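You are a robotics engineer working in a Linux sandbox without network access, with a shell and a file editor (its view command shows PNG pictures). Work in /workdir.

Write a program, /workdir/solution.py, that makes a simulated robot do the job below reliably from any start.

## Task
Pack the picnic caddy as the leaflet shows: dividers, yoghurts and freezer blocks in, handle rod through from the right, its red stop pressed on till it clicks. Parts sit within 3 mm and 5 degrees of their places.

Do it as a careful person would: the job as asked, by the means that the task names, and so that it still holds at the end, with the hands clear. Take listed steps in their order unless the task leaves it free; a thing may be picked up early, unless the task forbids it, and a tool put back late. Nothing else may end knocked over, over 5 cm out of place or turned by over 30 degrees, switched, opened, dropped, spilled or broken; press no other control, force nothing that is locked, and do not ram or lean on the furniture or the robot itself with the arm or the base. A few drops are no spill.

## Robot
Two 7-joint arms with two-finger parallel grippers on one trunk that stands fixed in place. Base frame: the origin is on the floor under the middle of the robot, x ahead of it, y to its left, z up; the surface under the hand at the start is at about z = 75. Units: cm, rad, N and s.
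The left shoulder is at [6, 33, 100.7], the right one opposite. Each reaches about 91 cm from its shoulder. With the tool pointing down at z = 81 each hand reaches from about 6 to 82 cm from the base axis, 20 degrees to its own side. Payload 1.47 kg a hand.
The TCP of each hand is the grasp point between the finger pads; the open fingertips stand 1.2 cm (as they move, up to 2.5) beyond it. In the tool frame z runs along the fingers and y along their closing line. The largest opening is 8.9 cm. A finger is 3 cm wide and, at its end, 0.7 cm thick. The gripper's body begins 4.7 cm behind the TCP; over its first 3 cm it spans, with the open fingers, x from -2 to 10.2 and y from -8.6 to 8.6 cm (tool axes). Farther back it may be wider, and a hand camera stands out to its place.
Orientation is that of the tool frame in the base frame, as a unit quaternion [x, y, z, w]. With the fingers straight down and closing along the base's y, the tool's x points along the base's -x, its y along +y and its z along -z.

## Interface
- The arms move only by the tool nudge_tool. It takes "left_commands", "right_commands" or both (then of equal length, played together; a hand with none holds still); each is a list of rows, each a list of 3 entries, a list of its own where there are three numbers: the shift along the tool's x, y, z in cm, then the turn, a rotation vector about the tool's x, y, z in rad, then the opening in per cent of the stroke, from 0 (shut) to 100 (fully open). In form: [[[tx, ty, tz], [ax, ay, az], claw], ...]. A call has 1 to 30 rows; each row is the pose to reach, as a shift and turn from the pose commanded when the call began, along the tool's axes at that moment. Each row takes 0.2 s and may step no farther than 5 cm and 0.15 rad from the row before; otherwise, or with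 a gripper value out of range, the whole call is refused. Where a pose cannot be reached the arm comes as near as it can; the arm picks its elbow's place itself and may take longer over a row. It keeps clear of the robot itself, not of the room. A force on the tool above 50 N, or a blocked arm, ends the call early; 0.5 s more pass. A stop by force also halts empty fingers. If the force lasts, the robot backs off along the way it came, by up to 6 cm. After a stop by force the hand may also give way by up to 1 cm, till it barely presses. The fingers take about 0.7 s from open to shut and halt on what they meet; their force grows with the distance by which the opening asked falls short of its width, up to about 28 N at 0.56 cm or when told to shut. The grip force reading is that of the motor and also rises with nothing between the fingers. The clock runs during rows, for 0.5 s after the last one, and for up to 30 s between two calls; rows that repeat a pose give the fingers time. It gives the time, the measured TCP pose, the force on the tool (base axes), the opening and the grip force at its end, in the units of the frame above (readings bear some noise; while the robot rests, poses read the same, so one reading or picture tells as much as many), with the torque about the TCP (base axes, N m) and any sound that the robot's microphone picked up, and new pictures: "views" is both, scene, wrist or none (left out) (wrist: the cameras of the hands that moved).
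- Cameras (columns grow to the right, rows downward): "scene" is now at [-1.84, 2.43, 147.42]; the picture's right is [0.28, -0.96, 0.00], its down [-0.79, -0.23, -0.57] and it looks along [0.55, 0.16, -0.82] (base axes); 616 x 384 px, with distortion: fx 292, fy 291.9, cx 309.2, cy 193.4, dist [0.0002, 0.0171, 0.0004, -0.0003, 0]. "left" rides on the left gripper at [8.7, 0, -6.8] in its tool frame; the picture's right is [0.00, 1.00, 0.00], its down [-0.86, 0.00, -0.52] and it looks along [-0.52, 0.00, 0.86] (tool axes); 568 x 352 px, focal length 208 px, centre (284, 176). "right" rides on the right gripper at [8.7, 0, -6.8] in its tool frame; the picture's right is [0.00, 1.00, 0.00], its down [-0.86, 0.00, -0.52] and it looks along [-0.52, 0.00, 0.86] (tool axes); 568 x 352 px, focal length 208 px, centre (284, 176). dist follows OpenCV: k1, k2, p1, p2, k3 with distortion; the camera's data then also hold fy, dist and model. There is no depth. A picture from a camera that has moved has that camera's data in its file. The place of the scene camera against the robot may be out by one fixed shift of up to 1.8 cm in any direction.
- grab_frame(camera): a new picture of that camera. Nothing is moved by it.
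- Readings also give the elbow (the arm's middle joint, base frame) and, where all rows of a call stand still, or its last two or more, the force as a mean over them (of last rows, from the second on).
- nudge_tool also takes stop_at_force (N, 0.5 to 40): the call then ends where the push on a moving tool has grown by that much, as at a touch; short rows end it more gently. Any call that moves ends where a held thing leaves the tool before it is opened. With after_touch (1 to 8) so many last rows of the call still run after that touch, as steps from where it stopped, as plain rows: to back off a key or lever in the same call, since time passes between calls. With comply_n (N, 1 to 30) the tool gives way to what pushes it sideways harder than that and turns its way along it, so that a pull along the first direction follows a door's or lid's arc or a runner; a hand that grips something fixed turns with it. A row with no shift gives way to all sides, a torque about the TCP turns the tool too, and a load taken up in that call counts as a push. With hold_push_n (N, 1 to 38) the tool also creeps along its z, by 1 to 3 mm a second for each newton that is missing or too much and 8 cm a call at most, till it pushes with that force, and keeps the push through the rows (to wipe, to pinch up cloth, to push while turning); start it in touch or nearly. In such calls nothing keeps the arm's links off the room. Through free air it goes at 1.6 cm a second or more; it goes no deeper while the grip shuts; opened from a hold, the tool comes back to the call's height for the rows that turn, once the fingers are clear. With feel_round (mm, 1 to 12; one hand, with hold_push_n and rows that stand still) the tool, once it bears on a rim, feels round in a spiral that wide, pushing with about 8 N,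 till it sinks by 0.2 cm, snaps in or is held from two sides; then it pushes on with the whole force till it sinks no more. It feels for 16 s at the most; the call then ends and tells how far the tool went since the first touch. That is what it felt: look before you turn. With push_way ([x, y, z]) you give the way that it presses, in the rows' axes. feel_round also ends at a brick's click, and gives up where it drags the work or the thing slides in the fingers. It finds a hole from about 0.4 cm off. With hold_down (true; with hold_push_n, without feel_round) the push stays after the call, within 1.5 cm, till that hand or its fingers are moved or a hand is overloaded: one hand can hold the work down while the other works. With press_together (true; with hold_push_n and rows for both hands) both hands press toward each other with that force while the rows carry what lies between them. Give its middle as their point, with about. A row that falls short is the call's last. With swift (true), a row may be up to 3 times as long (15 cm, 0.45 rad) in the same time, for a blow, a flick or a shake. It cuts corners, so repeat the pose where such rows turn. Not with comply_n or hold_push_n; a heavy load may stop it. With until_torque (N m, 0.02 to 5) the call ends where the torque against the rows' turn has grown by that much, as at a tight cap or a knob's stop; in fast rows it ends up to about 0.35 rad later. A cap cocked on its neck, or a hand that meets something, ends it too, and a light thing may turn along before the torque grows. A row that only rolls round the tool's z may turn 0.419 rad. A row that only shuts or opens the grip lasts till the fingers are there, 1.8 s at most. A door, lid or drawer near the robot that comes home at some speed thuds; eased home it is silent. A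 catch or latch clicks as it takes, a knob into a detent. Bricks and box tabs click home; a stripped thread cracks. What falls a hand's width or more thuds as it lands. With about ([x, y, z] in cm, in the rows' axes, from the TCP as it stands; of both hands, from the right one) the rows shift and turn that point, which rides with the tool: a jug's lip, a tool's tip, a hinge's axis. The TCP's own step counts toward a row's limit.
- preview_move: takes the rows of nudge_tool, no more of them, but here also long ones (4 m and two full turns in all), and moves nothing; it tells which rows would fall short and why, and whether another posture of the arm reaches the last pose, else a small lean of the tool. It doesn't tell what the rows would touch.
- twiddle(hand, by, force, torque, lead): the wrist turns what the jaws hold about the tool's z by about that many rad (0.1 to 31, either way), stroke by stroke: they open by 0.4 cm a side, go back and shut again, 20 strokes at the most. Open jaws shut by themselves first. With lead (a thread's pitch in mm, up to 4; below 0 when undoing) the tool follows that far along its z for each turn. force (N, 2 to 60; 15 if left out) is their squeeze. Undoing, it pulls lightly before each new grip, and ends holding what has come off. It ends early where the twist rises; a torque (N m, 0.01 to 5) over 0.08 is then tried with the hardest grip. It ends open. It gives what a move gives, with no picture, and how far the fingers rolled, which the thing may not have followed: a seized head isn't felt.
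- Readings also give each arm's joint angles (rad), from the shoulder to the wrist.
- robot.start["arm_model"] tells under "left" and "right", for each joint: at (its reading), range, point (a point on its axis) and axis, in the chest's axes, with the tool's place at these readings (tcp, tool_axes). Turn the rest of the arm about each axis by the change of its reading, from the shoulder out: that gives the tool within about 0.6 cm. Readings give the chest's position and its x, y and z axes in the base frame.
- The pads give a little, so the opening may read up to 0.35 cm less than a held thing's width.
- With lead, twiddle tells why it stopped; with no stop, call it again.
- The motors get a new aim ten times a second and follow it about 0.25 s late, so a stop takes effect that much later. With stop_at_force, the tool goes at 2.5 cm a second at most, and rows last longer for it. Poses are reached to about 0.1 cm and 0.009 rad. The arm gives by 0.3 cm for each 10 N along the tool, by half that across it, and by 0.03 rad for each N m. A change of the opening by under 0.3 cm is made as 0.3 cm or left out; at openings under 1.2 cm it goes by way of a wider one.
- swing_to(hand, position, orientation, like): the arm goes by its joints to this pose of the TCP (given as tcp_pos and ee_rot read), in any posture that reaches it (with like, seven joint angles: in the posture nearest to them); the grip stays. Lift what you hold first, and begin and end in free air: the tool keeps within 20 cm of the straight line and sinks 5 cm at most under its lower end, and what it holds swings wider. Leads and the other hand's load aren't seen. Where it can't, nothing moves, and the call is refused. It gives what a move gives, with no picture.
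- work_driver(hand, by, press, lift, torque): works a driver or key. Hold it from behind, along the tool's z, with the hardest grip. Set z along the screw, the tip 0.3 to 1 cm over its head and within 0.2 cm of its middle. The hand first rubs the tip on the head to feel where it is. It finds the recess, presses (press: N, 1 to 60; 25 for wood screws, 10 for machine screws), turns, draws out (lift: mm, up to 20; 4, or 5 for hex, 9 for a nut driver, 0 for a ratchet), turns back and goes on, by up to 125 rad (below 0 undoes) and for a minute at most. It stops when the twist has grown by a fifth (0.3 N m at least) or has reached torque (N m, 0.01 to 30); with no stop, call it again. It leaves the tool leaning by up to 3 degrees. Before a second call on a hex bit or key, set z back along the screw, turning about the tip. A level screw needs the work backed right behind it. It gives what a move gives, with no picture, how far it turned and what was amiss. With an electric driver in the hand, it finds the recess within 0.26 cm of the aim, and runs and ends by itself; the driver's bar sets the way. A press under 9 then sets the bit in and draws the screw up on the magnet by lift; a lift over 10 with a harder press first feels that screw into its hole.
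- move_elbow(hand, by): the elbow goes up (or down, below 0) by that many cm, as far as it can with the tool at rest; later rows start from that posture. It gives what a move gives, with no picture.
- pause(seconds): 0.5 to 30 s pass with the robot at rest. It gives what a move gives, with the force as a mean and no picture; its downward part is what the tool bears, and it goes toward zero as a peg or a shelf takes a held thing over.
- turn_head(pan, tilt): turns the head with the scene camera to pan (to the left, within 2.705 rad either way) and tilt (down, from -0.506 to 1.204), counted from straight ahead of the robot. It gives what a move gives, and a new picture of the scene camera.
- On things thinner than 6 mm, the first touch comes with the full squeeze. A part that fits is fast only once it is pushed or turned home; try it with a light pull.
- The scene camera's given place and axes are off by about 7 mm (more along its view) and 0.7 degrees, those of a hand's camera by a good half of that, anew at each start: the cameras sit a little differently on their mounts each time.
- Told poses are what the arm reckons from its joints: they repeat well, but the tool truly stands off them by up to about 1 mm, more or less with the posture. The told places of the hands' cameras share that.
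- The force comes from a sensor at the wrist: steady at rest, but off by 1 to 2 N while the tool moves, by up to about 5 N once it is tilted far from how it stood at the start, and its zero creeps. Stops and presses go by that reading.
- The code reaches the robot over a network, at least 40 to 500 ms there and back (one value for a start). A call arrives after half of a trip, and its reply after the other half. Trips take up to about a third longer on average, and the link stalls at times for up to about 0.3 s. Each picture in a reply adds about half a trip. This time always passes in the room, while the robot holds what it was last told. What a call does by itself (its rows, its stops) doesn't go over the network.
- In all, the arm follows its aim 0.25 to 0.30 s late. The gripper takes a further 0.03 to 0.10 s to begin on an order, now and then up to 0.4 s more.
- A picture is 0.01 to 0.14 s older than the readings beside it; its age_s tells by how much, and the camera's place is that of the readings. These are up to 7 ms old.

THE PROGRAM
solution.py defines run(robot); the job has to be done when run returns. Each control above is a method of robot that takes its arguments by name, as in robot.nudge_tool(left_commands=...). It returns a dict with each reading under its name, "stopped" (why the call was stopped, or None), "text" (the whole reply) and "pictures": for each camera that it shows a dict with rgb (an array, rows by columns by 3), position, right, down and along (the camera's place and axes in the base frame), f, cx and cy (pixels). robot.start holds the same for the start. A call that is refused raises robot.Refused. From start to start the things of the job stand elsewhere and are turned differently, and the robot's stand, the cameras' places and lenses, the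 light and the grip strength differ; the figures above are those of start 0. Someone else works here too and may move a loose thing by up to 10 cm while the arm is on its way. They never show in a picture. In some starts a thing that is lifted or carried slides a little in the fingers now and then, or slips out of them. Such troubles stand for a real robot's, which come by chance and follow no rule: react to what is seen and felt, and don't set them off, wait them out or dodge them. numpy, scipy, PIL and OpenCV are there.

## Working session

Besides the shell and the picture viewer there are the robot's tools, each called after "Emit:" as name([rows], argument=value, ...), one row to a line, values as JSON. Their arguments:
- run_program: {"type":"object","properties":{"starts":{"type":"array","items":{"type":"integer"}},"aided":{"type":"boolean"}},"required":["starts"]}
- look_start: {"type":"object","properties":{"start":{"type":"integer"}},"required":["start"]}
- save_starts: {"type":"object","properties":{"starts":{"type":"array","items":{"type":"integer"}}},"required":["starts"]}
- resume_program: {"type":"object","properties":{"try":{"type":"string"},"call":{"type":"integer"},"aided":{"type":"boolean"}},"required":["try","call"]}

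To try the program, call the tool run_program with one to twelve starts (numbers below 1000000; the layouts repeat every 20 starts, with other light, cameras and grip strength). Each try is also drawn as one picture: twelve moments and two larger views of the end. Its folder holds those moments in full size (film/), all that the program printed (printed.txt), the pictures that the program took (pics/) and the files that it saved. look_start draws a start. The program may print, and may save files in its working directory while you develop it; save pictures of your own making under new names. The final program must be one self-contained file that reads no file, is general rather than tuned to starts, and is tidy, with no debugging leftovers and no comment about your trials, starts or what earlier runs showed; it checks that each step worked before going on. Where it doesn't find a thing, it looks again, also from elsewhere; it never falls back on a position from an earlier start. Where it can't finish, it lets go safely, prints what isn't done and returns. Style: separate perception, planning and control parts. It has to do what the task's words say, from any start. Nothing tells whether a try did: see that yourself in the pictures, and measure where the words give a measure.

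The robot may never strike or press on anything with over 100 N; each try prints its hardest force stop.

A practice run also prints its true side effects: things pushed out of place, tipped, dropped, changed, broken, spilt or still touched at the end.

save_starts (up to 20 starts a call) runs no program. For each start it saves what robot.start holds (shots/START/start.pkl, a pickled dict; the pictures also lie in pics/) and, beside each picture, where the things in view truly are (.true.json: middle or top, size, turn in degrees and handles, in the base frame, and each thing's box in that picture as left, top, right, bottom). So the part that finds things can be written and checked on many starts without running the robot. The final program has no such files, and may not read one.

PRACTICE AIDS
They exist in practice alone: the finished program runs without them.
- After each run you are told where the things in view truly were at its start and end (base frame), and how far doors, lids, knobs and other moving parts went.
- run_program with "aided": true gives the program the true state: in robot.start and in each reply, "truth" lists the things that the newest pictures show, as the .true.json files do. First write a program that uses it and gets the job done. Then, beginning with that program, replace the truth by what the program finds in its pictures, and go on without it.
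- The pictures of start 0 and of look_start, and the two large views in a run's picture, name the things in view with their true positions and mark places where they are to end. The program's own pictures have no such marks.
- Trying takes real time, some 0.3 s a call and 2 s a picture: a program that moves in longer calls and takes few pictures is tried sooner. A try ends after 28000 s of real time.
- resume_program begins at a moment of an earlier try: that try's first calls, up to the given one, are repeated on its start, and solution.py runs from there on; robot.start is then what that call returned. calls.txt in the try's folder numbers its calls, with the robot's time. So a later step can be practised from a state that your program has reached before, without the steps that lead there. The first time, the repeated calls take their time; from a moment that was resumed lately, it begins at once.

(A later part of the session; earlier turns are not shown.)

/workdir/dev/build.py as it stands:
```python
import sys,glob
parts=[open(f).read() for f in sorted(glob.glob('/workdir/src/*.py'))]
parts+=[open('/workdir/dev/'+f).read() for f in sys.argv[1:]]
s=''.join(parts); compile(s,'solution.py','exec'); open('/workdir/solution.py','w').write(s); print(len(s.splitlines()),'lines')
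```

Emit:
run_program(starts=[1012,1013,1014,1015,1016,1017,1018,1019,1020,1021,1022,1023])

```text
start 1012: the program ran to its end; ended at 929 s after 457 calls; force stops 0; side effects: none; picture: runs/050_start1012/film.png
truly, at the start (base frame, cm): wooden picnic caddy middle [55.0, 8.4, 82.8], turned -103.0 degrees; short divider middle [46.9, 46.0, 77.8], turned -90.0 degrees; short divider middle [46.9, 31.2, 77.8], turned -90.0 degrees; short divider middle [41.9, 46.0, 77.8], turned -90.0 degrees; long divider middle [51.7, 38.6, 77.8], turned -90.0 degrees; handle rod middle [36.5, 38.6, 77.0], turned -74.0 degrees; sealed grape yoghurt middle [47.3, -13.8, 80.3], turned -88.0 degrees; sealed grape yoghurt middle [47.6, -21.4, 80.3], turned -88.0 degrees; sealed grape yoghurt middle [47.8, -29.0, 80.3], turned -88.0 degrees; blue freezer block middle [48.1, -36.6, 80.2], turned -88.0 degrees; sealed orange yoghurt middle [38.1, -14.1, 80.3], turned -88.0 degrees; sealed orange yoghurt middle [38.4, -21.7, 80.3], turned -88.0 degrees; sealed orange yoghurt middle [38.6, -29.3, 80.3], turned -88.0 degrees; blue freezer block middle [38.9, -36.9, 80.2], turned -88.0 degrees; red end stop middle [41.5, 31.2, 76.3], turned -90.0 degrees; right caddy tray middle [43.1, -25.3, 75.6], turned -88.0 degrees
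truly, at the end (base frame, cm): wooden picnic caddy middle [46.6, 6.6, 82.8], turned -91.0 degrees; short divider middle [46.5, 6.6, 78.1], turned -1.0 degrees; short divider middle [46.6, 12.2, 78.1], turned -1.0 degrees; short divider middle [46.5, 0.9, 78.1], turned -1.0 degrees; long divider middle [46.5, 6.5, 78.1], turned -91.0 degrees; handle rod middle [46.6, 6.4, 88.9], turned 179.0 degrees; sealed grape yoghurt middle [49.6, 15.1, 80.6], turned -91.0 degrees; sealed grape yoghurt middle [49.4, 3.8, 80.6], turned -92.0 degrees; sealed grape yoghurt middle [49.3, -2.1, 80.6], turned -92.0 degrees; blue freezer block middle [49.5, 9.4, 80.5], turned -91.0 degrees; sealed orange yoghurt middle [43.8, 15.0, 80.6], turned -91.0 degrees; sealed orange yoghurt middle [43.9, 9.4, 80.6], turned -91.0 degrees; sealed orange yoghurt middle [43.6, -1.8, 80.6], turned -91.0 degrees; blue freezer block middle [43.7, 3.9, 80.5], turned -91.0 degrees; red end stop middle [46.7, 19.6, 88.9], turned -1.0 degrees; left caddy tray middle [43.7, 38.7, 75.9], turned -90.0 degrees
turn the label to the front: the caddy is not where it was
The caddy is packed.

start 1013: the program ran to its end; ended at 1128 s after 609 calls; force stops 0; side effects: none; picture: runs/050_start1013/film.png
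truly, at the start (base frame, cm): wooden picnic caddy middle [53.0, 5.1, 82.8], turned -96.0 degrees; short divider middle [46.9, 43.5, 77.8], turned -91.0 degrees; short divider middle [46.6, 28.7, 77.8], turned -91.0 degrees; short divider middle [41.9, 43.6, 77.8], turned -91.0 degrees; long divider middle [51.6, 36.1, 77.8], turned -91.0 degrees; handle rod middle [36.4, 36.3, 77.0], turned -75.0 degrees; sealed grape yoghurt middle [48.4, -14.0, 80.3], turned -92.0 degrees; sealed grape yoghurt middle [48.1, -21.6, 80.3], turned -92.0 degrees; sealed grape yoghurt middle [47.9, -29.2, 80.3], turned -92.0 degrees; blue freezer block middle [47.6, -36.8, 80.2], turned -92.0 degrees; sealed orange yoghurt middle [39.2, -13.7, 80.3], turned -92.0 degrees; sealed orange yoghurt middle [38.9, -21.3, 80.3], turned -92.0 degrees; sealed orange yoghurt middle [38.7, -28.9, 80.3], turned -92.0 degrees; blue freezer block middle [38.4, -36.5, 80.2], turned -92.0 degrees; red end stop middle [41.2, 28.8, 76.3], turned -91.0 degrees; right caddy tray middle [43.4, -25.3, 75.6], turned -92.0 degrees
truly, at the end (base frame, cm): wooden picnic caddy middle [53.1, 5.2, 82.8], turned -96.0 degrees; short divider middle [53.2, 5.2, 78.1], turned -6.0 degrees; short divider middle [53.8, 10.9, 78.1], turned -6.0 degrees; short divider middle [52.5, -0.5, 78.1], turned -6.0 degrees; long divider middle [53.2, 5.2, 78.1], turned 84.0 degrees; handle rod middle [53.1, 5.1, 88.9], turned -6.0 degrees; sealed grape yoghurt middle [57.0, 13.3, 80.6], turned -96.0 degrees; sealed grape yoghurt middle [55.8, 2.0, 80.6], turned -95.0 degrees; sealed grape yoghurt middle [55.1, -3.6, 80.6], turned -97.0 degrees; blue freezer block middle [50.0, 2.6, 80.5], turned -96.0 degrees; sealed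 orange yoghurt middle [51.1, 13.9, 80.6], turned -101.0 degrees; sealed orange yoghurt middle [50.6, 8.3, 80.6], turned -96.0 degrees; sealed orange yoghurt middle [49.5, -2.9, 80.6], turned -96.0 degrees; blue freezer block middle [56.3, 7.7, 80.5], turned -96.0 degrees; red end stop middle [54.6, 18.2, 88.9], turned -6.0 degrees; left caddy tray middle [43.5, 36.2, 75.9], turned -91.0 degrees
The caddy is packed.

start 1014: the program ran to its end; ended at 1277 s after 631 calls; force stops 0; side effects: none; picture: runs/050_start1014/film.png
truly, at the start (base frame, cm): wooden picnic caddy middle [39.8, 7.1, 82.8], turned -90.0 degrees; short divider middle [35.8, 44.9, 77.8], turned -87.0 degrees; short divider middle [36.4, 30.1, 77.8], turned -87.0 degrees; short divider middle [30.8, 44.7, 77.8], turned -87.0 degrees; long divider middle [40.9, 37.7, 77.8], turned -87.0 degrees; handle rod middle [25.7, 37.1, 77.0], turned -72.0 degrees; sealed grape yoghurt middle [38.2, -12.7, 80.3], turned -92.0 degrees; sealed grape yoghurt middle [38.0, -20.3, 80.3], turned -92.0 degrees; sealed grape yoghurt middle [37.7, -27.9, 80.3], turned -92.0 degrees; blue freezer block middle [37.5, -35.5, 80.2], turned -92.0 degrees; sealed orange yoghurt middle [29.0, -12.4, 80.3], turned -92.0 degrees; sealed orange yoghurt middle [28.8, -20.0, 80.3], turned -92.0 degrees; sealed orange yoghurt middle [28.5, -27.6, 80.3], turned -92.0 degrees; blue freezer block middle [28.3, -35.2, 80.2], turned -92.0 degrees; red end stop middle [31.1, 29.9, 76.3], turned -87.0 degrees; right caddy tray middle [33.2, -23.9, 75.6], turned -92.0 degrees
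truly, at the end (base frame, cm): wooden picnic caddy middle [40.0, 5.9, 82.8], turned -89.0 degrees; short divider middle [39.9, 11.6, 78.1], turned 1.0 degrees; short divider middle [40.0, 5.9, 78.1], turned -179.0 degrees; short divider middle [40.1, 0.2, 78.1], turned 1.0 degrees; long divider middle [40.0, 5.9, 78.1], turned -89.0 degrees; handle rod middle [40.0, 4.9, 88.8], turned 100.0 degrees; sealed grape yoghurt middle [42.8, 14.5, 80.6], turned -89.0 degrees; sealed grape yoghurt middle [42.9, 3.2, 80.6], turned -83.0 degrees; sealed grape yoghurt middle [43.1, -2.4, 80.6], turned -89.0 degrees; blue freezer block middle [42.8, 8.8, 80.5], turned -89.0 degrees; sealed orange yoghurt middle [37.1, 14.4, 80.6], turned -88.0 degrees; sealed orange yoghurt middle [37.2, 8.8, 80.6], turned -89.0 degrees; sealed orange yoghurt middle [37.3, -2.5, 80.6], turned -85.0 degrees; blue freezer block middle [37.3, 3.2, 80.5], turned -88.0 degrees; red end stop middle [45.5, 19.4, 75.9], turned -49.0 degrees; mug middle [52.0, 44.5, 79.7], turned 110.0 degrees
press the stop on: the left hand does not meet the end of the handle
press the stop on: the left hand fell short by 9.5 cm (stopped in row 6 (left hand): the force on the tool changed by as much as was asked; the commanded pose now lies on the row's line, as far along as the tool got)
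press the stop on: the left hand fell short by 1.3 cm (stopped in row 14 (left hand): the force on the tool changed by as much as was asked; the commanded pose now lies on the row's line, as far along as the tool got)
press the stop on: the left hand fell short by 2.6 cm (stopped in row 13 (left hand): the force on the tool changed by as much as was asked; the commanded pose now lies on the row's line, as far along as the tool got)
press the stop on: the left hand fell short by 1.2 cm (stopped in row 14 (left hand): the force on the tool changed by as much as was asked; the commanded pose now lies on the row's line, as far along as the tool got)
press the stop on: the left hand fell short by 1.3 cm (stopped in row 14 (left hand): the force on the tool changed by as much as was asked; the commanded pose now lies on the row's line, as far along as the tool got)
press the stop on: the stop is not between the fingers
recover: the left hand fell short by 1.0 cm (out of reach)
press the stop on: it does not go onto the rod
clear up: the left hand fell short by 8.1 cm (out of reach)
Not done: press the stop on; check the result

start 1015: the program ran to its end; ended at 1164 s after 480 calls; force stops 0; side effects: none; picture: runs/050_start1015/film.png
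truly, at the start (base frame, cm): wooden picnic caddy middle [59.4, 10.6, 82.8], turned -92.0 degrees; short divider middle [56.9, 50.7, 77.8], turned -88.0 degrees; short divider middle [57.3, 35.9, 77.8], turned -88.0 degrees; short divider middle [51.9, 50.6, 77.8], turned -88.0 degrees; long divider middle [61.9, 43.5, 77.8], turned -88.0 degrees; handle rod middle [46.7, 43.0, 77.0], turned -72.0 degrees; sealed grape yoghurt middle [59.1, -8.6, 80.3], turned -90.0 degrees; sealed grape yoghurt middle [59.1, -16.2, 80.3], turned -90.0 degrees; sealed grape yoghurt middle [59.1, -23.8, 80.3], turned -90.0 degrees; blue freezer block middle [59.1, -31.4, 80.2], turned -90.0 degrees; sealed orange yoghurt middle [49.9, -8.6, 80.3], turned -90.0 degrees; sealed orange yoghurt middle [49.9, -16.2, 80.3], turned -90.0 degrees; sealed orange yoghurt middle [49.9, -23.8, 80.3], turned -90.0 degrees; blue freezer block middle [49.9, -31.4, 80.2], turned -90.0 degrees; red end stop middle [51.9, 35.8, 76.3], turned -88.0 degrees; left caddy tray middle [53.9, 43.2, 75.9], turned -88.0 degrees
truly, at the end (base frame, cm): wooden picnic caddy middle [59.4, 10.7, 82.8], turned -93.0 degrees; short divider middle [59.4, 10.7, 78.1], turned -3.0 degrees; short divider middle [59.6, 16.4, 78.1], turned -3.0 degrees; short divider middle [59.1, 5.0, 78.1], turned -3.0 degrees; long divider middle [59.4, 10.7, 78.1], turned 87.0 degrees; handle rod middle [59.3, 10.5, 88.9], turned -3.0 degrees; sealed grape yoghurt middle [62.7, 19.0, 80.6], turned -93.0 degrees; sealed grape yoghurt middle [62.1, 7.7, 80.6], turned -93.0 degrees; sealed grape yoghurt middle [61.8, 2.1, 80.6], turned -93.0 degrees; blue freezer block middle [56.4, 8.0, 80.5], turned -93.0 degrees; sealed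 orange yoghurt middle [56.8, 19.3, 80.6], turned -93.0 degrees; sealed orange yoghurt middle [56.7, 13.7, 80.6], turned -93.0 degrees; sealed orange yoghurt middle [56.1, 2.3, 80.6], turned -93.0 degrees; blue freezer block middle [62.4, 13.3, 80.5], turned -93.0 degrees; red end stop middle [60.0, 23.7, 88.9], turned -3.0 degrees; left caddy tray middle [54.0, 43.2, 75.9], turned -88.0 degrees
The caddy is packed.

start 1016: the program ran to its end; ended at 951 s after 482 calls; force stops 0; side effects: none; picture: runs/050_start1016/film.png
truly, at the start (base frame, cm): wooden picnic caddy middle [40.9, 15.4, 82.8], turned 95.0 degrees; short divider middle [35.7, 54.3, 77.8], turned -89.0 degrees; short divider middle [35.9, 39.5, 77.8], turned -89.0 degrees; short divider middle [30.7, 54.2, 77.8], turned -89.0 degrees; long divider middle [40.6, 46.9, 77.8], turned -89.0 degrees; handle rod middle [25.4, 46.7, 77.0], turned -73.0 degrees; sealed grape yoghurt middle [37.5, -4.6, 80.3], turned -89.0 degrees; sealed grape yoghurt middle [37.6, -12.2, 80.3], turned -89.0 degrees; sealed grape yoghurt middle [37.8, -19.8, 80.3], turned -89.0 degrees; blue freezer block middle [38.0, -27.4, 80.2], turned -89.0 degrees; sealed orange yoghurt middle [28.3, -4.8, 80.3], turned -89.0 degrees; sealed orange yoghurt middle [28.4, -12.4, 80.3], turned -89.0 degrees; sealed orange yoghurt middle [28.6, -20.0, 80.3], turned -89.0 degrees; blue freezer block middle [28.8, -27.6, 80.2], turned -89.0 degrees; red end stop middle [30.5, 39.4, 76.3], turned -89.0 degrees; bar spoon middle [47.5, -21.0, 75.4], turned 88.0 degrees
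truly, at the end (base frame, cm): wooden picnic caddy middle [31.5, 15.8, 82.8], turned -90.0 degrees; short divider middle [31.4, 21.5, 78.1], turned 0.0 degrees; short divider middle [31.5, 10.1, 78.1], turned 0.0 degrees; short divider middle [31.4, 15.8, 78.1], turned -180.0 degrees; long divider middle [31.4, 15.8, 78.1], turned 90.0 degrees; handle rod middle [31.5, 15.7, 88.9], turned 0.0 degrees; sealed grape yoghurt middle [34.3, 24.3, 80.6], turned -90.0 degrees; sealed grape yoghurt middle [34.4, 13.1, 80.6], turned -89.0 degrees; sealed grape yoghurt middle [34.4, 7.4, 80.6], turned -91.0 degrees; blue freezer block middle [34.4, 18.6, 80.5], turned -90.0 degrees; sealed orange yoghurt middle [28.6, 24.2, 80.6], turned -90.0 degrees; sealed orange yoghurt middle [28.7, 18.6, 80.6], turned -90.0 degrees; sealed orange yoghurt middle [28.7, 7.3, 80.6], turned -90.0 degrees; blue freezer block middle [28.6, 13.0, 80.5], turned -88.0 degrees; red end stop middle [31.4, 35.4, 76.3], turned -69.0 degrees; left caddy tray middle [32.7, 46.8, 75.9], turned -89.0 degrees
turn the label to the front: the caddy is not where it was
press the stop on: the right hand fell short by 5.9 cm (out of reach)
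press the stop on: the right hand fell short by 5.5 cm (out of reach)
press the stop on: the right hand fell short by 5.1 cm (out of reach)
press the stop on: the right hand fell short by 4.5 cm (out of reach)
press the stop on: the left hand fell short by 3.7 cm (out of reach)
press the stop on: the left hand fell short by 3.7 cm (out of reach)
press the stop on: the left hand fell short by 3.7 cm (out of reach)
press the stop on: the left hand fell short by 3.7 cm (out of reach)
clear up: the left hand fell short by 5.4 cm (out of reach)
clear up: the left hand fell short by 17.8 cm (out of reach)
Not done: press the stop on; check the result

start 1017: the program ran to its end; ended at 940 s after 434 calls; force stops 0; side effects: none; picture: runs/050_start1017/film.png
truly, at the start (base frame, cm): wooden picnic caddy middle [48.2, 6.0, 82.8], turned -76.0 degrees; short divider middle [40.4, 44.5, 77.8], turned -89.0 degrees; short divider middle [40.7, 29.7, 77.8], turned -89.0 degrees; short divider middle [35.4, 44.4, 77.8], turned -89.0 degrees; long divider middle [45.4, 37.2, 77.8], turned -89.0 degrees; handle rod middle [30.2, 36.9, 77.0], turned -73.0 degrees; sealed grape yoghurt middle [43.8, -13.2, 80.3], turned -90.0 degrees; sealed grape yoghurt middle [43.8, -20.8, 80.3], turned -90.0 degrees; sealed grape yoghurt middle [43.8, -28.4, 80.3], turned -90.0 degrees; blue freezer block middle [43.7, -36.0, 80.2], turned -90.0 degrees; sealed orange yoghurt middle [34.6, -13.1, 80.3], turned -90.0 degrees; sealed orange yoghurt middle [34.6, -20.7, 80.3], turned -90.0 degrees; sealed orange yoghurt middle [34.6, -28.3, 80.3], turned -90.0 degrees; blue freezer block middle [34.5, -35.9, 80.2], turned -90.0 degrees; red end stop middle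 [35.3, 29.6, 76.3], turned -89.0 degrees; right caddy tray middle [39.2, -24.6, 75.6], turned -90.0 degrees
truly, at the end (base frame, cm): wooden picnic caddy middle [44.7, 6.0, 82.8], turned -89.0 degrees; short divider middle [44.8, 6.0, 78.1], turned 1.0 degrees; short divider middle [44.6, 11.7, 78.1], turned 1.0 degrees; short divider middle [44.9, 0.3, 78.1], turned 1.0 degrees; long divider middle [44.8, 6.0, 78.1], turned -89.0 degrees; handle rod middle [30.2, 36.9, 77.0], turned -158.0 degrees; sealed grape yoghurt middle [47.4, 14.5, 80.6], turned -89.0 degrees; sealed grape yoghurt middle [59.1, 12.9, 77.3], turned 1.0 degrees; sealed grape yoghurt middle [47.6, 3.3, 80.6], turned -90.0 degrees; blue freezer block middle [47.6, 9.0, 80.5], turned -91.0 degrees; sealed orange yoghurt middle [41.8, 14.4, 80.6], turned -91.0 degrees; sealed orange yoghurt middle [41.9, 8.7, 80.6], turned -89.0 degrees; sealed orange yoghurt middle [42.0, -2.5, 80.6], turned -89.0 degrees; blue freezer block middle [42.0, 3.1, 80.5], turned -87.0 degrees; red end stop middle [35.3, 29.6, 76.3], turned -89.0 degrees; left caddy tray middle [37.3, 37.0, 75.9], turned -89.0 degrees
put in the grape yoghurt: the right hand fell short by 0.8 cm (stopped in row 12 (right hand): the held thing left the tool; the commanded pose is now the measured one)
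put in the grape yoghurt: there is no way to take the grape yoghurt
put in the grape yoghurt: there is no way to take the grape yoghurt
put in the grape yoghurt: there is no way to take the grape yoghurt
put in the grape yoghurt: there is no way to take the grape yoghurt
put in the grape yoghurt: there is no way to take the grape yoghurt
put in the grape yoghurt: there is no way to take the grape yoghurt
put in the grape yoghurt: there is no way to take the grape yoghurt
put in the grape yoghurt: there is no way to take the grape yoghurt
put in all yoghurts and freezer blocks: there is no way to take the grape yoghurt
put in all yoghurts and freezer blocks: there is no way to take the grape yoghurt
put in all yoghurts and freezer blocks: there is no way to take the grape yoghurt
put in all yoghurts and freezer blocks: there is no way to take the grape yoghurt
put in all yoghurts and freezer blocks: there is no way to take the grape yoghurt
put in all yoghurts and freezer blocks: there is no way to take the grape yoghurt
put in all yoghurts and freezer blocks: there is no way to take the grape yoghurt
put in all yoghurts and freezer blocks: there is no way to take the grape yoghurt
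Not done: put in all yoghurts and freezer blocks; thread the rod; press the stop on; check the result

start 1018: the program ran to its end; ended at 1024 s after 466 calls; force stops 0; side effects: none; picture: runs/050_start1018/film.png
truly, at the start (base frame, cm): wooden picnic caddy middle [55.8, 15.1, 82.8], turned -70.0 degrees; short divider middle [52.2, 55.6, 77.8], turned -93.0 degrees; short divider middle [51.6, 40.8, 77.8], turned -93.0 degrees; short divider middle [47.2, 55.9, 77.8], turned -93.0 degrees; long divider middle [56.7, 48.0, 77.8], turned -93.0 degrees; handle rod middle [41.5, 48.7, 77.0], turned -77.0 degrees; sealed grape yoghurt middle [52.7, -4.1, 80.3], turned -91.0 degrees; sealed grape yoghurt middle [52.6, -11.7, 80.3], turned -91.0 degrees; sealed grape yoghurt middle [52.5, -19.3, 80.3], turned -91.0 degrees; blue freezer block middle [52.5, -26.9, 80.2], turned -91.0 degrees; sealed orange yoghurt middle [43.5, -4.0, 80.3], turned -91.0 degrees; sealed orange yoghurt middle [43.4, -11.6, 80.3], turned -91.0 degrees; sealed orange yoghurt middle [43.3, -19.2, 80.3], turned -91.0 degrees; blue freezer block middle [43.3, -26.8, 80.2], turned -91.0 degrees; red end stop middle [46.2, 41.1, 76.3], turned -93.0 degrees; right caddy tray middle [48.0, -15.4, 75.6], turned -91.0 degrees
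truly, at the end (base frame, cm): wooden picnic caddy middle [52.3, 15.4, 82.8], turned -91.0 degrees; short divider middle [52.3, 15.5, 78.1], turned -1.0 degrees; short divider middle [52.4, 21.2, 78.1], turned -1.0 degrees; short divider middle [52.2, 9.8, 78.1], turned -1.0 degrees; long divider middle [52.3, 15.4, 78.1], turned -91.0 degrees; handle rod middle [52.3, 15.3, 88.9], turned -13.0 degrees; sealed grape yoghurt middle [55.3, 24.0, 80.6], turned -92.0 degrees; sealed grape yoghurt middle [55.0, 12.5, 80.6], turned -91.0 degrees; sealed grape yoghurt middle [55.1, 7.0, 80.6], turned -94.0 degrees; blue freezer block middle [49.5, 12.8, 80.5], turned -91.0 degrees; sealed orange yoghurt middle [49.6, 24.0, 80.6], turned -93.0 degrees; sealed orange yoghurt middle [49.5, 18.4, 80.6], turned -92.0 degrees; sealed orange yoghurt middle [49.4, 7.0, 80.6], turned -91.0 degrees; blue freezer block middle [55.3, 18.2, 80.5], turned -93.0 degrees; red end stop middle [52.5, 28.5, 88.9], turned -1.0 degrees; left caddy tray middle [48.7, 48.4, 75.9], turned -93.0 degrees
The caddy is packed.

start 1019: the program ran to its end; ended at 932 s after 483 calls; force stops 0; side effects: none; picture: runs/050_start1019/film.png
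truly, at the start (base frame, cm): wooden picnic caddy middle [49.5, 5.1, 82.8], turned -72.0 degrees; short divider middle [45.7, 46.0, 77.8], turned -87.0 degrees; short divider middle [46.5, 31.2, 77.8], turned -87.0 degrees; short divider middle [40.7, 45.7, 77.8], turned -87.0 degrees; long divider middle [50.9, 38.8, 77.8], turned -87.0 degrees; handle rod middle [35.7, 38.1, 77.0], turned -71.0 degrees; sealed grape yoghurt middle [47.3, -17.0, 80.3], turned -91.0 degrees; sealed grape yoghurt middle [47.2, -24.6, 80.3], turned -91.0 degrees; sealed grape yoghurt middle [47.0, -32.2, 80.3], turned -91.0 degrees; blue freezer block middle [46.9, -39.8, 80.2], turned -91.0 degrees; sealed orange yoghurt middle [38.1, -16.9, 80.3], turned -91.0 degrees; sealed orange yoghurt middle [38.0, -24.5, 80.3], turned -91.0 degrees; sealed orange yoghurt middle [37.9, -32.1, 80.3], turned -91.0 degrees; blue freezer block middle [37.7, -39.7, 80.2], turned -91.0 degrees; red end stop middle [41.1, 30.9, 76.3], turned -87.0 degrees; right caddy tray middle [42.5, -28.3, 75.6], turned -91.0 degrees
truly, at the end (base frame, cm): wooden picnic caddy middle [42.3, 5.9, 82.8], turned -91.0 degrees; short divider middle [42.4, 5.9, 78.1], turned -1.0 degrees; short divider middle [42.4, 11.6, 78.1], turned -1.0 degrees; short divider middle [42.3, 0.2, 78.1], turned -1.0 degrees; long divider middle [42.3, 5.9, 78.1], turned -91.0 degrees; handle rod middle [42.3, 5.7, 88.9], turned -1.0 degrees; sealed grape yoghurt middle [45.1, 3.1, 80.6], turned -91.0 degrees; sealed grape yoghurt middle [45.3, 14.5, 80.6], turned -91.0 degrees; sealed grape yoghurt middle [45.1, -2.7, 80.6], turned -93.0 degrees; blue freezer block middle [45.3, 8.9, 80.5], turned -93.0 degrees; sealed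 orange yoghurt middle [39.7, 14.5, 80.6], turned -91.0 degrees; sealed orange yoghurt middle [39.6, 8.8, 80.6], turned -91.0 degrees; sealed orange yoghurt middle [39.4, -2.6, 80.6], turned -92.0 degrees; blue freezer block middle [39.5, 3.2, 80.5], turned -91.0 degrees; red end stop middle [42.5, 19.0, 88.9], turned -1.0 degrees; left caddy tray middle [43.1, 38.5, 75.9], turned -87.0 degrees
turn the label to the front: the caddy is not where it was
The caddy is packed.

start 1020: the program ran to its end; ended at 986 s after 492 calls; force stops 0; side effects: none; picture: runs/050_start1020/film.png
truly, at the start (base frame, cm): wooden picnic caddy middle [45.5, 18.0, 82.8], turned 130.0 degrees; short divider middle [42.7, 58.4, 77.8], turned -90.0 degrees; short divider middle [42.7, 43.6, 77.8], turned -90.0 degrees; short divider middle [37.7, 58.4, 77.8], turned -90.0 degrees; long divider middle [47.5, 51.0, 77.8], turned -90.0 degrees; handle rod middle [32.3, 51.0, 77.0], turned -74.0 degrees; sealed grape yoghurt middle [43.0, -1.2, 80.3], turned -89.0 degrees; sealed grape yoghurt middle [43.2, -8.8, 80.3], turned -89.0 degrees; sealed grape yoghurt middle [43.4, -16.4, 80.3], turned -89.0 degrees; blue freezer block middle [43.5, -24.0, 80.2], turned -89.0 degrees; sealed orange yoghurt middle [33.8, -1.4, 80.3], turned -89.0 degrees; sealed orange yoghurt middle [34.0, -9.0, 80.3], turned -89.0 degrees; sealed orange yoghurt middle [34.2, -16.6, 80.3], turned -89.0 degrees; blue freezer block middle [34.3, -24.2, 80.2], turned -89.0 degrees; red end stop middle [37.3, 43.6, 76.3], turned -90.0 degrees; right caddy tray middle [38.7, -12.7, 75.6], turned -89.0 degrees
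truly, at the end (base frame, cm): wooden picnic caddy middle [45.5, 17.9, 82.8], turned -91.0 degrees; short divider middle [45.5, 17.9, 78.1], turned -1.0 degrees; short divider middle [45.5, 23.6, 78.1], turned -1.0 degrees; short divider middle [45.4, 12.2, 78.1], turned 179.0 degrees; long divider middle [45.5, 17.9, 78.1], turned -91.0 degrees; handle rod middle [45.5, 17.8, 88.9], turned -1.0 degrees; sealed grape yoghurt middle [48.3, 15.0, 80.6], turned -91.0 degrees; sealed grape yoghurt middle [48.3, 26.3, 80.6], turned -90.0 degrees; sealed grape yoghurt middle [48.3, 9.3, 80.6], turned -91.0 degrees; blue freezer block middle [42.5, 15.2, 80.5], turned -89.0 degrees; sealed orange yoghurt middle [42.7, 26.3, 80.6], turned -90.0 degrees; sealed orange yoghurt middle [42.8, 20.8, 80.6], turned -91.0 degrees; sealed orange yoghurt middle [42.4, 9.5, 80.6], turned -91.0 degrees; blue freezer block middle [48.3, 20.7, 80.5], turned -91.0 degrees; red end stop middle [45.6, 31.0, 88.9], turned -1.0 degrees; left caddy tray middle [39.5, 51.0, 75.9], turned -90.0 degrees
The caddy is packed.

start 1021: the program ran to its end; ended at 1022 s after 480 calls; force stops 0; side effects: none; picture: runs/050_start1021/film.png
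truly, at the start (base frame, cm): wooden picnic caddy middle [46.4, 20.5, 82.8], turned -86.0 degrees; short divider middle [42.6, 57.2, 77.8], turned -90.0 degrees; short divider middle [42.5, 42.4, 77.8], turned -90.0 degrees; short divider middle [37.6, 57.2, 77.8], turned -90.0 degrees; long divider middle [47.3, 49.7, 77.8], turned -90.0 degrees; handle rod middle [32.1, 49.9, 77.0], turned -75.0 degrees; sealed grape yoghurt middle [42.9, 0.2, 80.3], turned -90.0 degrees; sealed grape yoghurt middle [42.9, -7.4, 80.3], turned -90.0 degrees; sealed grape yoghurt middle [42.9, -15.0, 80.3], turned -90.0 degrees; blue freezer block middle [42.8, -22.6, 80.2], turned -90.0 degrees; sealed orange yoghurt middle [33.7, 0.3, 80.3], turned -90.0 degrees; sealed orange yoghurt middle [33.7, -7.3, 80.3], turned -90.0 degrees; sealed orange yoghurt middle [33.7, -14.9, 80.3], turned -90.0 degrees; blue freezer block middle [33.6, -22.5, 80.2], turned -90.0 degrees; red end stop middle [37.1, 42.4, 76.3], turned -90.0 degrees; right caddy tray middle [38.3, -11.1, 75.6], turned -90.0 degrees
truly, at the end (base frame, cm): wooden picnic caddy middle [46.4, 20.6, 82.8], turned -86.0 degrees; short divider middle [45.9, 26.3, 78.1], turned 5.0 degrees; short divider middle [46.4, 20.6, 78.1], turned -176.0 degrees; short divider middle [46.8, 14.9, 78.1], turned -176.0 degrees; long divider middle [46.3, 20.6, 78.1], turned -86.0 degrees; handle rod middle [46.4, 20.4, 88.9], turned 2.0 degrees; sealed grape yoghurt middle [49.4, 17.9, 80.6], turned -86.0 degrees; sealed grape yoghurt middle [48.6, 29.3, 80.6], turned -85.0 degrees; sealed grape yoghurt middle [49.9, 12.3, 80.6], turned -86.0 degrees; blue freezer block middle [43.7, 17.7, 80.5], turned -85.0 degrees; sealed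 orange yoghurt middle [42.9, 28.9, 80.6], turned -87.0 degrees; sealed orange yoghurt middle [43.4, 23.3, 80.6], turned -86.0 degrees; sealed orange yoghurt middle [44.2, 12.0, 80.6], turned -86.0 degrees; blue freezer block middle [49.0, 23.7, 80.5], turned -85.0 degrees; red end stop middle [45.3, 33.6, 88.9], turned 4.0 degrees; left caddy tray middle [39.4, 49.8, 75.9], turned -90.0 degrees
The caddy is packed.

start 1022: the program ran to its end; ended at 899 s after 428 calls; force stops 0; side effects: none; picture: runs/050_start1022/film.png
truly, at the start (base frame, cm): wooden picnic caddy middle [60.6, 9.9, 82.8], turned -88.0 degrees; short divider middle [56.7, 48.9, 77.8], turned -93.0 degrees; short divider middle [56.0, 34.1, 77.8], turned -93.0 degrees; short divider middle [51.7, 49.1, 77.8], turned -93.0 degrees; long divider middle [61.1, 41.2, 77.8], turned -93.0 degrees; handle rod middle [45.9, 42.0, 77.0], turned -77.0 degrees; sealed grape yoghurt middle [57.7, -11.0, 80.3], turned -87.0 degrees; sealed grape yoghurt middle [58.1, -18.5, 80.3], turned -87.0 degrees; sealed grape yoghurt middle [58.4, -26.1, 80.3], turned -87.0 degrees; blue freezer block middle [58.8, -33.7, 80.2], turned -87.0 degrees; sealed orange yoghurt middle [48.5, -11.4, 80.3], turned -87.0 degrees; sealed orange yoghurt middle [48.9, -19.0, 80.3], turned -87.0 degrees; sealed orange yoghurt middle [49.2, -26.6, 80.3], turned -87.0 degrees; blue freezer block middle [49.6, -34.2, 80.2], turned -87.0 degrees; red end stop middle [50.6, 34.3, 76.3], turned -93.0 degrees; right caddy tray middle [53.6, -22.6, 75.6], turned -87.0 degrees
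truly, at the end (base frame, cm): wooden picnic caddy middle [60.8, 10.5, 82.8], turned -88.0 degrees; short divider middle [60.8, 10.5, 78.1], turned 2.0 degrees; short divider middle [60.6, 16.2, 78.1], turned 2.0 degrees; short divider middle [61.0, 4.8, 78.1], turned 2.0 degrees; long divider middle [60.8, 10.5, 78.1], turned 92.0 degrees; handle rod middle [60.8, 10.3, 88.9], turned -178.0 degrees; sealed grape yoghurt middle [63.3, 19.0, 80.6], turned -88.0 degrees; sealed grape yoghurt middle [63.8, 7.8, 80.6], turned -88.0 degrees; sealed grape yoghurt middle [64.0, 2.1, 80.6], turned -88.0 degrees; blue freezer block middle [63.6, 13.6, 80.5], turned -92.0 degrees; sealed orange yoghurt middle [57.6, 19.0, 80.6], turned -87.0 degrees; sealed orange yoghurt middle [57.8, 13.3, 80.6], turned -88.0 degrees; sealed orange yoghurt middle [58.3, 1.9, 80.6], turned -88.0 degrees; blue freezer block middle [58.1, 7.7, 80.5], turned -88.0 degrees; red end stop middle [60.3, 23.5, 88.9], turned 2.0 degrees; left caddy tray middle [53.2, 41.6, 75.9], turned -93.0 degrees
The caddy is packed.

start 1023: the program ran to its end; ended at 960 s after 452 calls; force stops 0; side effects: none; picture: runs/050_start1023/film.png
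truly, at the start (base frame, cm): wooden picnic caddy middle [52.6, 18.5, 82.8], turned -101.0 degrees; short divider middle [47.2, 56.3, 77.8], turned -94.0 degrees; short divider middle [46.2, 41.5, 77.8], turned -94.0 degrees; short divider middle [42.2, 56.7, 77.8], turned -94.0 degrees; long divider middle [51.5, 48.6, 77.8], turned -94.0 degrees; handle rod middle [36.3, 49.6, 77.0], turned -78.0 degrees; sealed grape yoghurt middle [48.5, -2.2, 80.3], turned -90.0 degrees; sealed grape yoghurt middle [48.5, -9.8, 80.3], turned -90.0 degrees; sealed grape yoghurt middle [48.5, -17.4, 80.3], turned -90.0 degrees; blue freezer block middle [48.5, -25.0, 80.2], turned -90.0 degrees; sealed orange yoghurt middle [39.3, -2.2, 80.3], turned -90.0 degrees; sealed orange yoghurt middle [39.3, -9.8, 80.3], turned -90.0 degrees; sealed orange yoghurt middle [39.3, -17.4, 80.3], turned -90.0 degrees; blue freezer block middle [39.3, -25.0, 80.2], turned -90.0 degrees; red end stop middle [40.8, 41.9, 76.3], turned -94.0 degrees; right caddy tray middle [43.9, -13.6, 75.6], turned -90.0 degrees
truly, at the end (base frame, cm): wooden picnic caddy middle [49.2, 18.5, 82.8], turned -90.0 degrees; short divider middle [49.2, 18.5, 78.1], turned 0.0 degrees; short divider middle [49.2, 24.2, 78.1], turned 0.0 degrees; short divider middle [49.3, 12.8, 78.1], turned -180.0 degrees; long divider middle [49.2, 18.5, 78.1], turned 90.0 degrees; handle rod middle [49.2, 18.4, 88.9], turned 7.0 degrees; sealed grape yoghurt middle [52.1, 15.7, 80.6], turned -90.0 degrees; sealed grape yoghurt middle [52.0, 27.2, 80.6], turned -91.0 degrees; sealed grape yoghurt middle [52.1, 10.1, 80.6], turned -91.0 degrees; blue freezer block middle [46.4, 15.7, 80.5], turned -89.0 degrees; sealed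 orange yoghurt middle [46.3, 26.9, 80.6], turned -90.0 degrees; sealed orange yoghurt middle [46.4, 21.3, 80.6], turned -90.0 degrees; sealed orange yoghurt middle [46.5, 10.0, 80.6], turned -90.0 degrees; blue freezer block middle [52.1, 21.4, 80.5], turned -90.0 degrees; red end stop middle [49.1, 31.6, 88.9], turned 0.0 degrees; left caddy tray middle [43.5, 49.1, 75.9], turned -94.0 degrees
The caddy is packed.
```

View /workdir/runs/050_start1014/film.png

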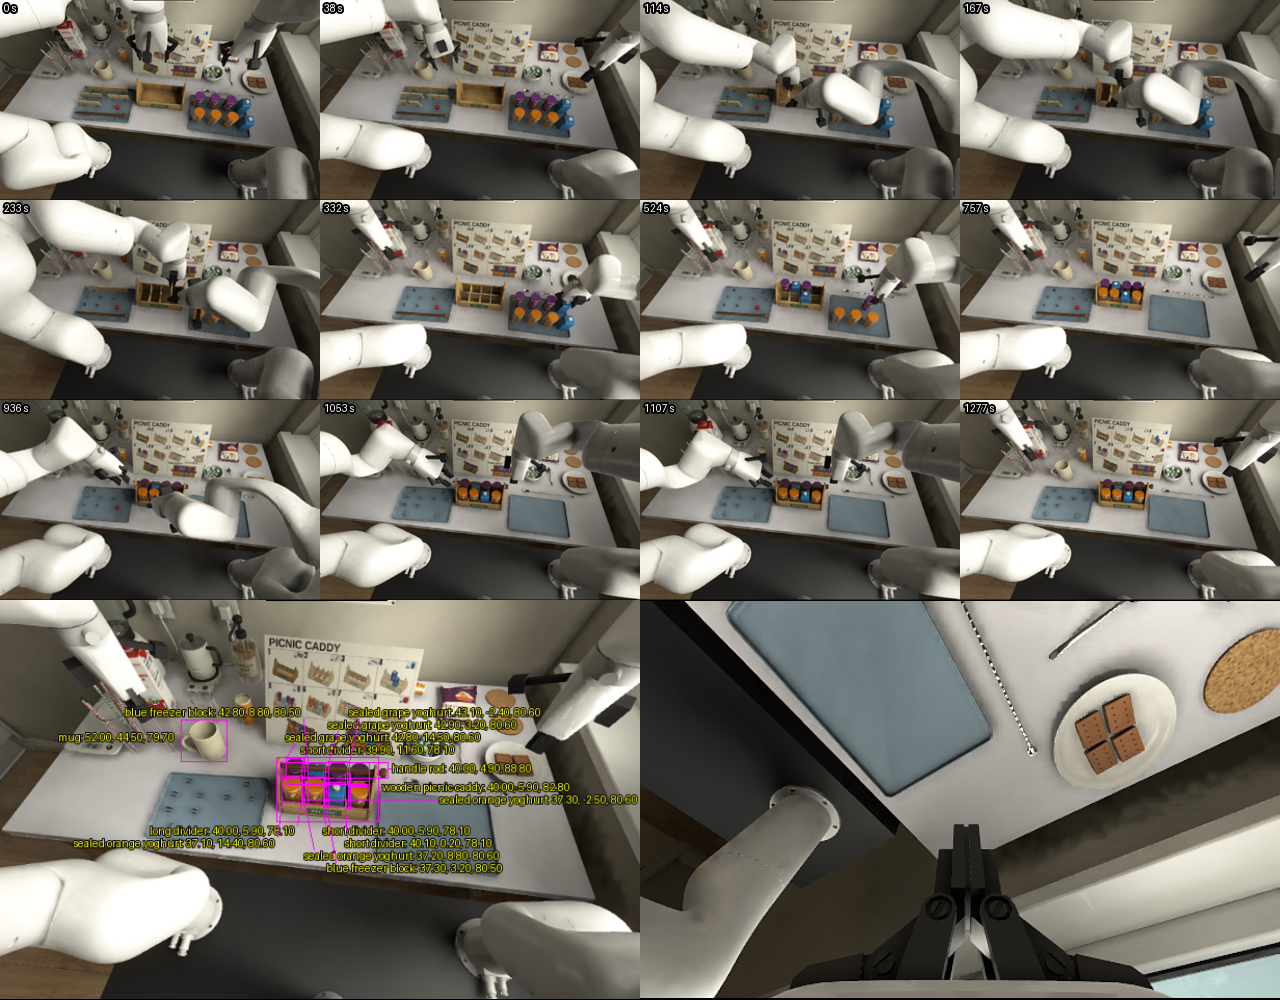

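```bash
cd /workdir; ls runs/050_start1014; ls runs/050_start1014/pics | grep png | tail -130 | tr '\n' ' '; echo; awk '{printf "%s:%s:%s ", $1, $2, substr($4,1,1)}' runs/050_start1014/calls.txt | cut -c4300-6200
```

```text
calls.txt
film
film.png
pics
printed.txt
solution.py
196_right.png 198_left.png 199_right.png 201_left.png 202_right.png 204_left.png 205_right.png 212_left.png 213_right.png 217_right.png 225_right.png 232_right.png 235_right.png 243_right.png 249_right.png 255_left.png 261_left.png 265_left.png 266_right.png 273_left.png 278_right.png 285_right.png 289_left.png 290_right.png 297_right.png 304_right.png 313_right.png 317_right.png 323_right.png 330_right.png 336_left.png 342_left.png 350_left.png 354_left.png 361_left.png 368_left.png 371_left.png 379_left.png 386_left.png 388_left.png 390_left.png 392_left.png 395_left.png 400_left.png 409_left.png 415_right.png 424_right.png 428_left.png 430_left.png 433_left.png 435_left.png 440_left.png 449_left.png 450_right.png 462_left.png 463_right.png 465_left.png 466_right.png 468_left.png 469_right.png 471_left.png 472_right.png 475_left.png 476_right.png 486_left.png 487_right.png 496_left.png 497_right.png 499_left.png 500_right.png 504_left.png 505_right.png 513_left.png 522_left.png 523_right.png 525_left.png 526_right.png 534_left.png 535_right.png 537_left.png 538_right.png 540_left.png 541_right.png 553_scene.png 554_left.png 555_right.png 557_left.png 559_left.png 561_left.png 563_left.png 568_scene.png 569_left.png 570_right.png 575_scene.png 576_left.png 577_right.png 582_scene.png 583_left.png 584_right.png 589_scene.png 590_left.png 591_right.png 596_scene.png 597_left.png 598_right.png 602_left.png 612_left.png 624_left.png 625_right.png 627_left.png 628_right.png 630_left.png 631_right.png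 640_left.png 641_right.png 643_left.png 644_right.png 647_left.png 648_right.png 650_left.png 651_right.png 654_left.png 655_right.png 658_left.png 659_right.png 661_left.png 662_right.png 667_scene.png 668_left.png 669_right.png 
g 372:766.4:n 373:769.0:n 374:770.5:n 375:771.5:n 376:772.6:n 377:775.0:n 378:776.4:n 379:778.3:n 380:778.5:g 381:782.4:n 382:786.5:n 383:788.5:n 384:788.6:g 385:793.0:n 386:793.1:g 387:797.4:n 388:797.6:g 389:801.5:n 390:801.6:g 391:804.7:n 392:808.4:n 393:809.6:m 394:813.6:n 395:813.7:g 396:815.2:n 397:817.2:n 398:818.5:n 399:820.1:n 400:824.2:n 401:825.5:n 402:829.0:n 403:831.7:n 404:831.8:g 405:832.0:g 406:833.7:n 407:836.0:n 408:837.2:n 409:838.5:n 410:839.7:n 411:842.5:n 412:845.2:n 413:849.2:n 414:852.5:n 415:856.5:n 416:856.7:g 417:856.9:g 418:858.9:n 419:859.1:g 420:859.2:g 421:860.8:n 422:861.0:g 423:861.1:g 424:862.8:n 425:862.9:g 426:863.1:g 427:864.6:n 428:869.7:n 429:869.8:g 430:870.0:g 431:874.2:n 432:877.5:n 433:881.5:n 434:888.2:n 435:890.0:n 436:891.1:n 437:892.7:n 438:894.3:n 439:894.4:g 440:894.6:g 441:896.5:n 442:898.5:n 443:900.0:n 444:901.2:n 445:902.6:n 446:906.7:n 447:910.2:n 448:914.8:n 449:914.9:g 450:915.1:g 451:918.1:n 452:918.3:g 453:918.5:g 454:924.1:n 455:925.4:n 456:927.2:n 457:927.4:g 458:927.5:g 459:930.2:n 460:931.5:n 461:935.6:n 462:939.2:n 463:940.7:m 464:946.9:n 465:947.2:g 466:948.4:n 467:950.3:n 468:951.8:n 469:953.4:n 470:957.5:n 471:961.0:n 472:964.2:n 473:966.5:n 474:966.7:g 475:966.9:g 476:968.6:n 477:968.7:g 478:968.9:g 479:971.1:n 480:975.1:n 481:978.7:n 482:983.4:n 483:986.5:n 484:991.1:n 485:991.3:g 486:991.5:g 487:993.3:n 488:993.4:g 489:993.6:g 490:995.5:n 491:995.6:g 492:995.8:g 493:997.4:n 494:1001.5:n 495:1002.8:n 496:1004.6:n 497:1006.2:n 498:1009.1:n 499:1010.3:m 500:1013.2:n 501:1018.6:n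 502:1020.1:n 503:1021.5:n 504:1021.7:g 505:1021.9:g 506:1022.1:g 507:1025.4:n 508:1025.5:g 509:1029.4:n 510:1029.6:g 511:1033.9:n 512:1034.0:g 513:1038.3:n 514:1038.5:g 515:1044.7:n 516:1049.0:n 517:1051.8:n 518:1053.3:n 519:1053.4:g 520:1053.6:g 521:1053.8:g 522:1056.4:n 523:1058.3:n 524:1064.3:n 525:1066.6:n 526:1066.7:g 527:10
```

```bash
cd /workdir; cat dev/mont.py; P=runs/050_start1014/pics; python dev/mont.py m0.png 3 0.9 1 $P/513_left.png $P/522_left.png $P/523_right.png $P/526_right.png $P/540_left.png $P/541_right.png $P/554_left.png $P/557_left.png $P/559_left.png $P/561_left.png $P/563_left.png $P/569_left.png
```

```text
import sys
from PIL import Image
# usage: mont.py out cols scale rot files...
out,cols,sc,rot=sys.argv[1],int(sys.argv[2]),float(sys.argv[3]),int(sys.argv[4]); fs=sys.argv[5:]
ims=[Image.open(f).convert('RGB') for f in fs]
ims=[i.rotate(rot) if i.size==(568,352) else i for i in ims]
w=int(max(i.size[0] for i in ims)*sc);h=int(max(i.size[1] for i in ims)*sc)
W=Image.new('RGB',(w*cols,h*((len(ims)+cols-1)//cols)))
for k,i in enumerate(ims): W.paste(i.resize((int(i.size[0]*sc),int(i.size[1]*sc)),Image.BICUBIC),(w*(k%cols),h*(k//cols)))
W.save(out)
```

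View /workdir/m0.png

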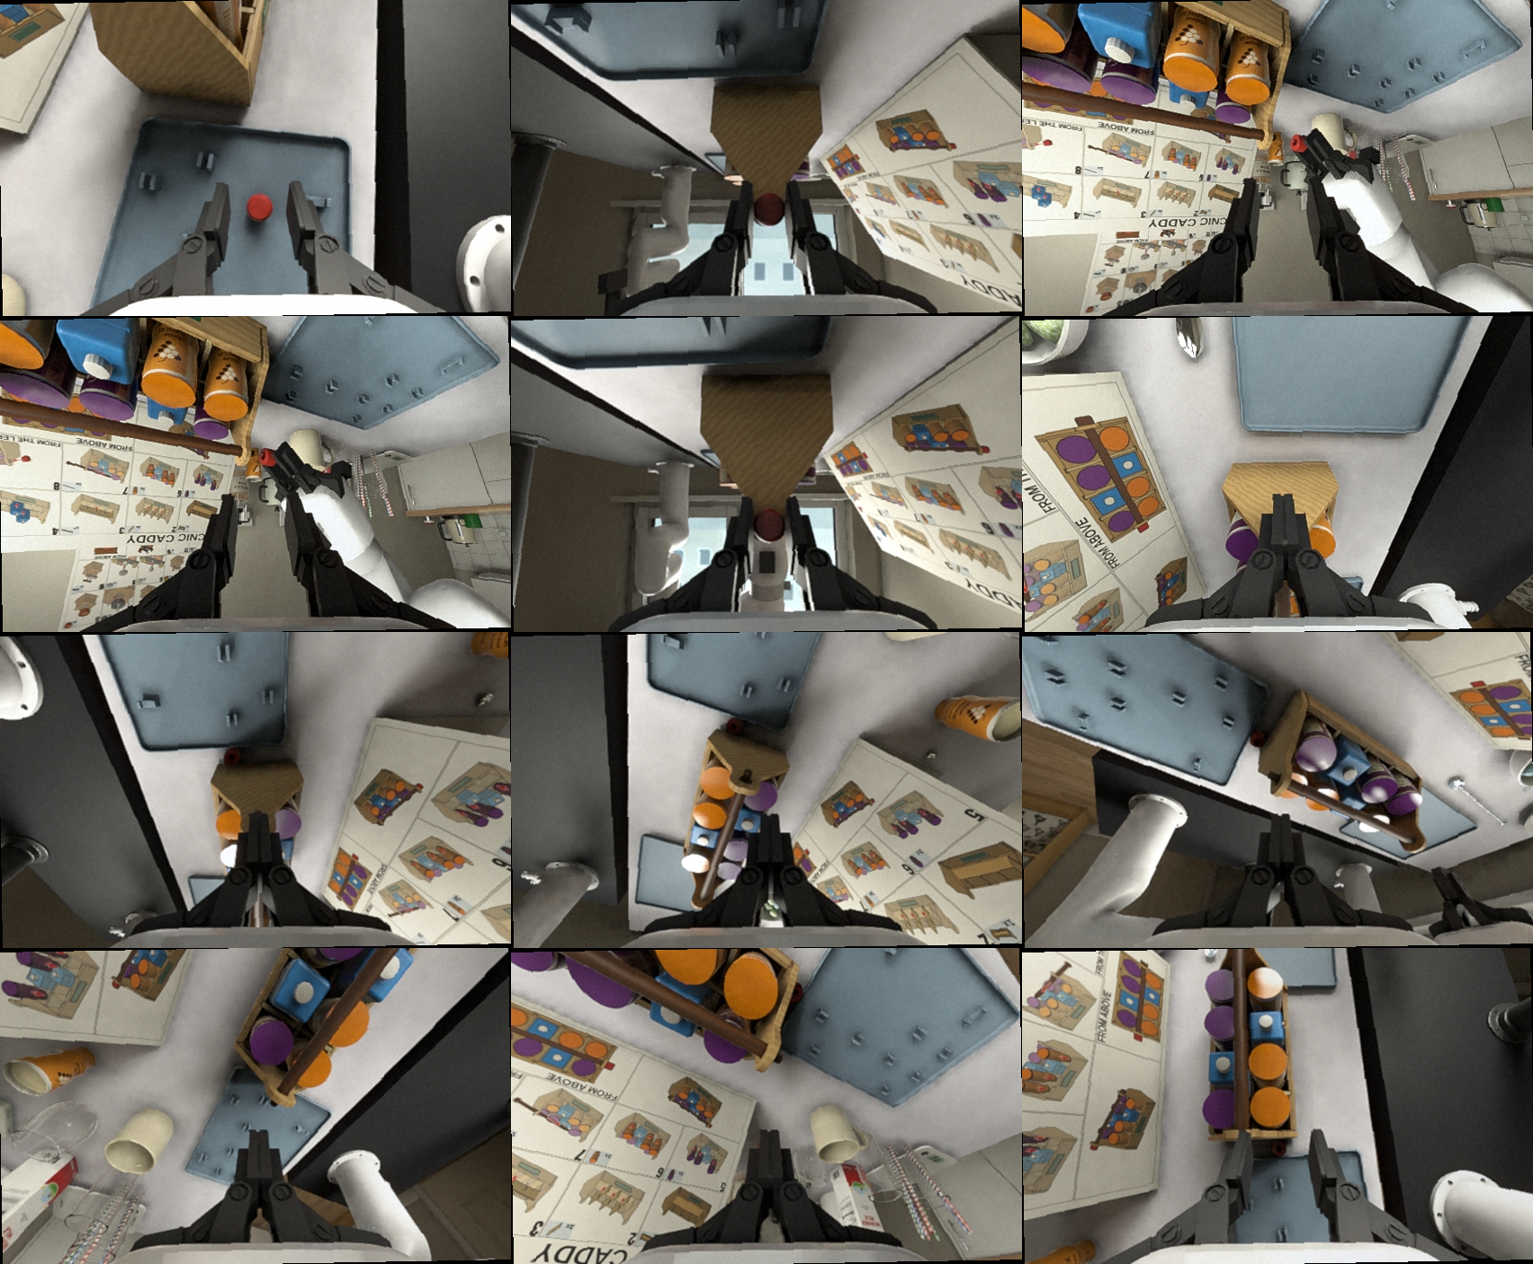

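```bash
cd /workdir; python - <<'E'
from PIL import Image
P='runs/050_start1014/pics/'
items=[('505_right',None),('523_right',(230,110,370,200)),('526_right',(230,110,370,200)),('557_left',(190,80,330,170))]
W=Image.new('RGB',(1120,720))
for k,(n,b) in enumerate(items):
    im=Image.open(P+n+'.png').convert('RGB')
    if b: im=im.crop(b)
    W.paste(im.rotate(180).resize((560,360),Image.BICUBIC),(560*(k%2),360*(k//2)))
W.save('m0.png')
E
sed -n 1,75p src/b_kit.py | grep -n "ROD\|STOP\|stop_place\|rod_place" ; grep -n -A6 "def stop_place\|def rod_place\|^STOP_HOME\|^ROD_HOME" src/*.py; python dev/build.py hooks.py
```

```text
14:ROD_TIP, ROD_SHOULDER, ROD_NECK, ROD_END = -13.5, -12.4, 12.1, 13.5
16:TABLE_TOP, TRAY_FLOOR, TRAY_RIM, ROD_CRADLE = 75.0, 0.4, 1.2, 0.48
src/b_kit.py:96:def rod_place(tip):
src/b_kit.py-97-    """The rod's pose in line with the holes, with its tip at this x."""
src/b_kit.py-98-    return shift(tip - ROD_TIP, 0, HOLE_HEIGHT) @ turn(Y, 90)
src/b_kit.py-99-
src/b_kit.py-100-
src/b_kit.py:101:def stop_place(short):
src/b_kit.py-102-    """The stop's pose in line with the threaded rod, this far short of home."""
src/b_kit.py-103-    return shift(ROD_SHOULDER + 0.04 - 0.9 - short, 0, HOLE_HEIGHT - 0.065) @ turn(Y, -90)
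src/b_kit.py-104-
src/b_kit.py-105-
src/b_kit.py-106-BACK, FRONT = 1, -1
src/b_kit.py-107-DIVIDERS = ([('short divider', flat(x, 0, FLOOR_TOP + DIVIDER_HEIGHT / 2, 90)) for x in GROOVES]
--
src/b_kit.py:112:ROD_HOME, STOP_HOME = rod_place(CADDY_HALF_LENGTH - ROD_NECK + ROD_TIP), stop_place(0)
src/b_kit.py-113-PLACES = DIVIDERS + ITEMS + [('rod', ROD_HOME), ('stop', STOP_HOME)]
src/b_kit.py-114-
src/b_kit.py-115-FULL_OPENING = 8.89
src/b_kit.py-116-PAD_HALF_WIDTH, PAD_THICKNESS, PAD_LENGTH = 1.5, 0.65, 3.8
src/b_kit.py-117-PAD_MIDDLE = 1.6 * Z
src/b_kit.py-118-CAMERA_PLACE = np.array([8.7, 0, -6.8])
2677 lines
```

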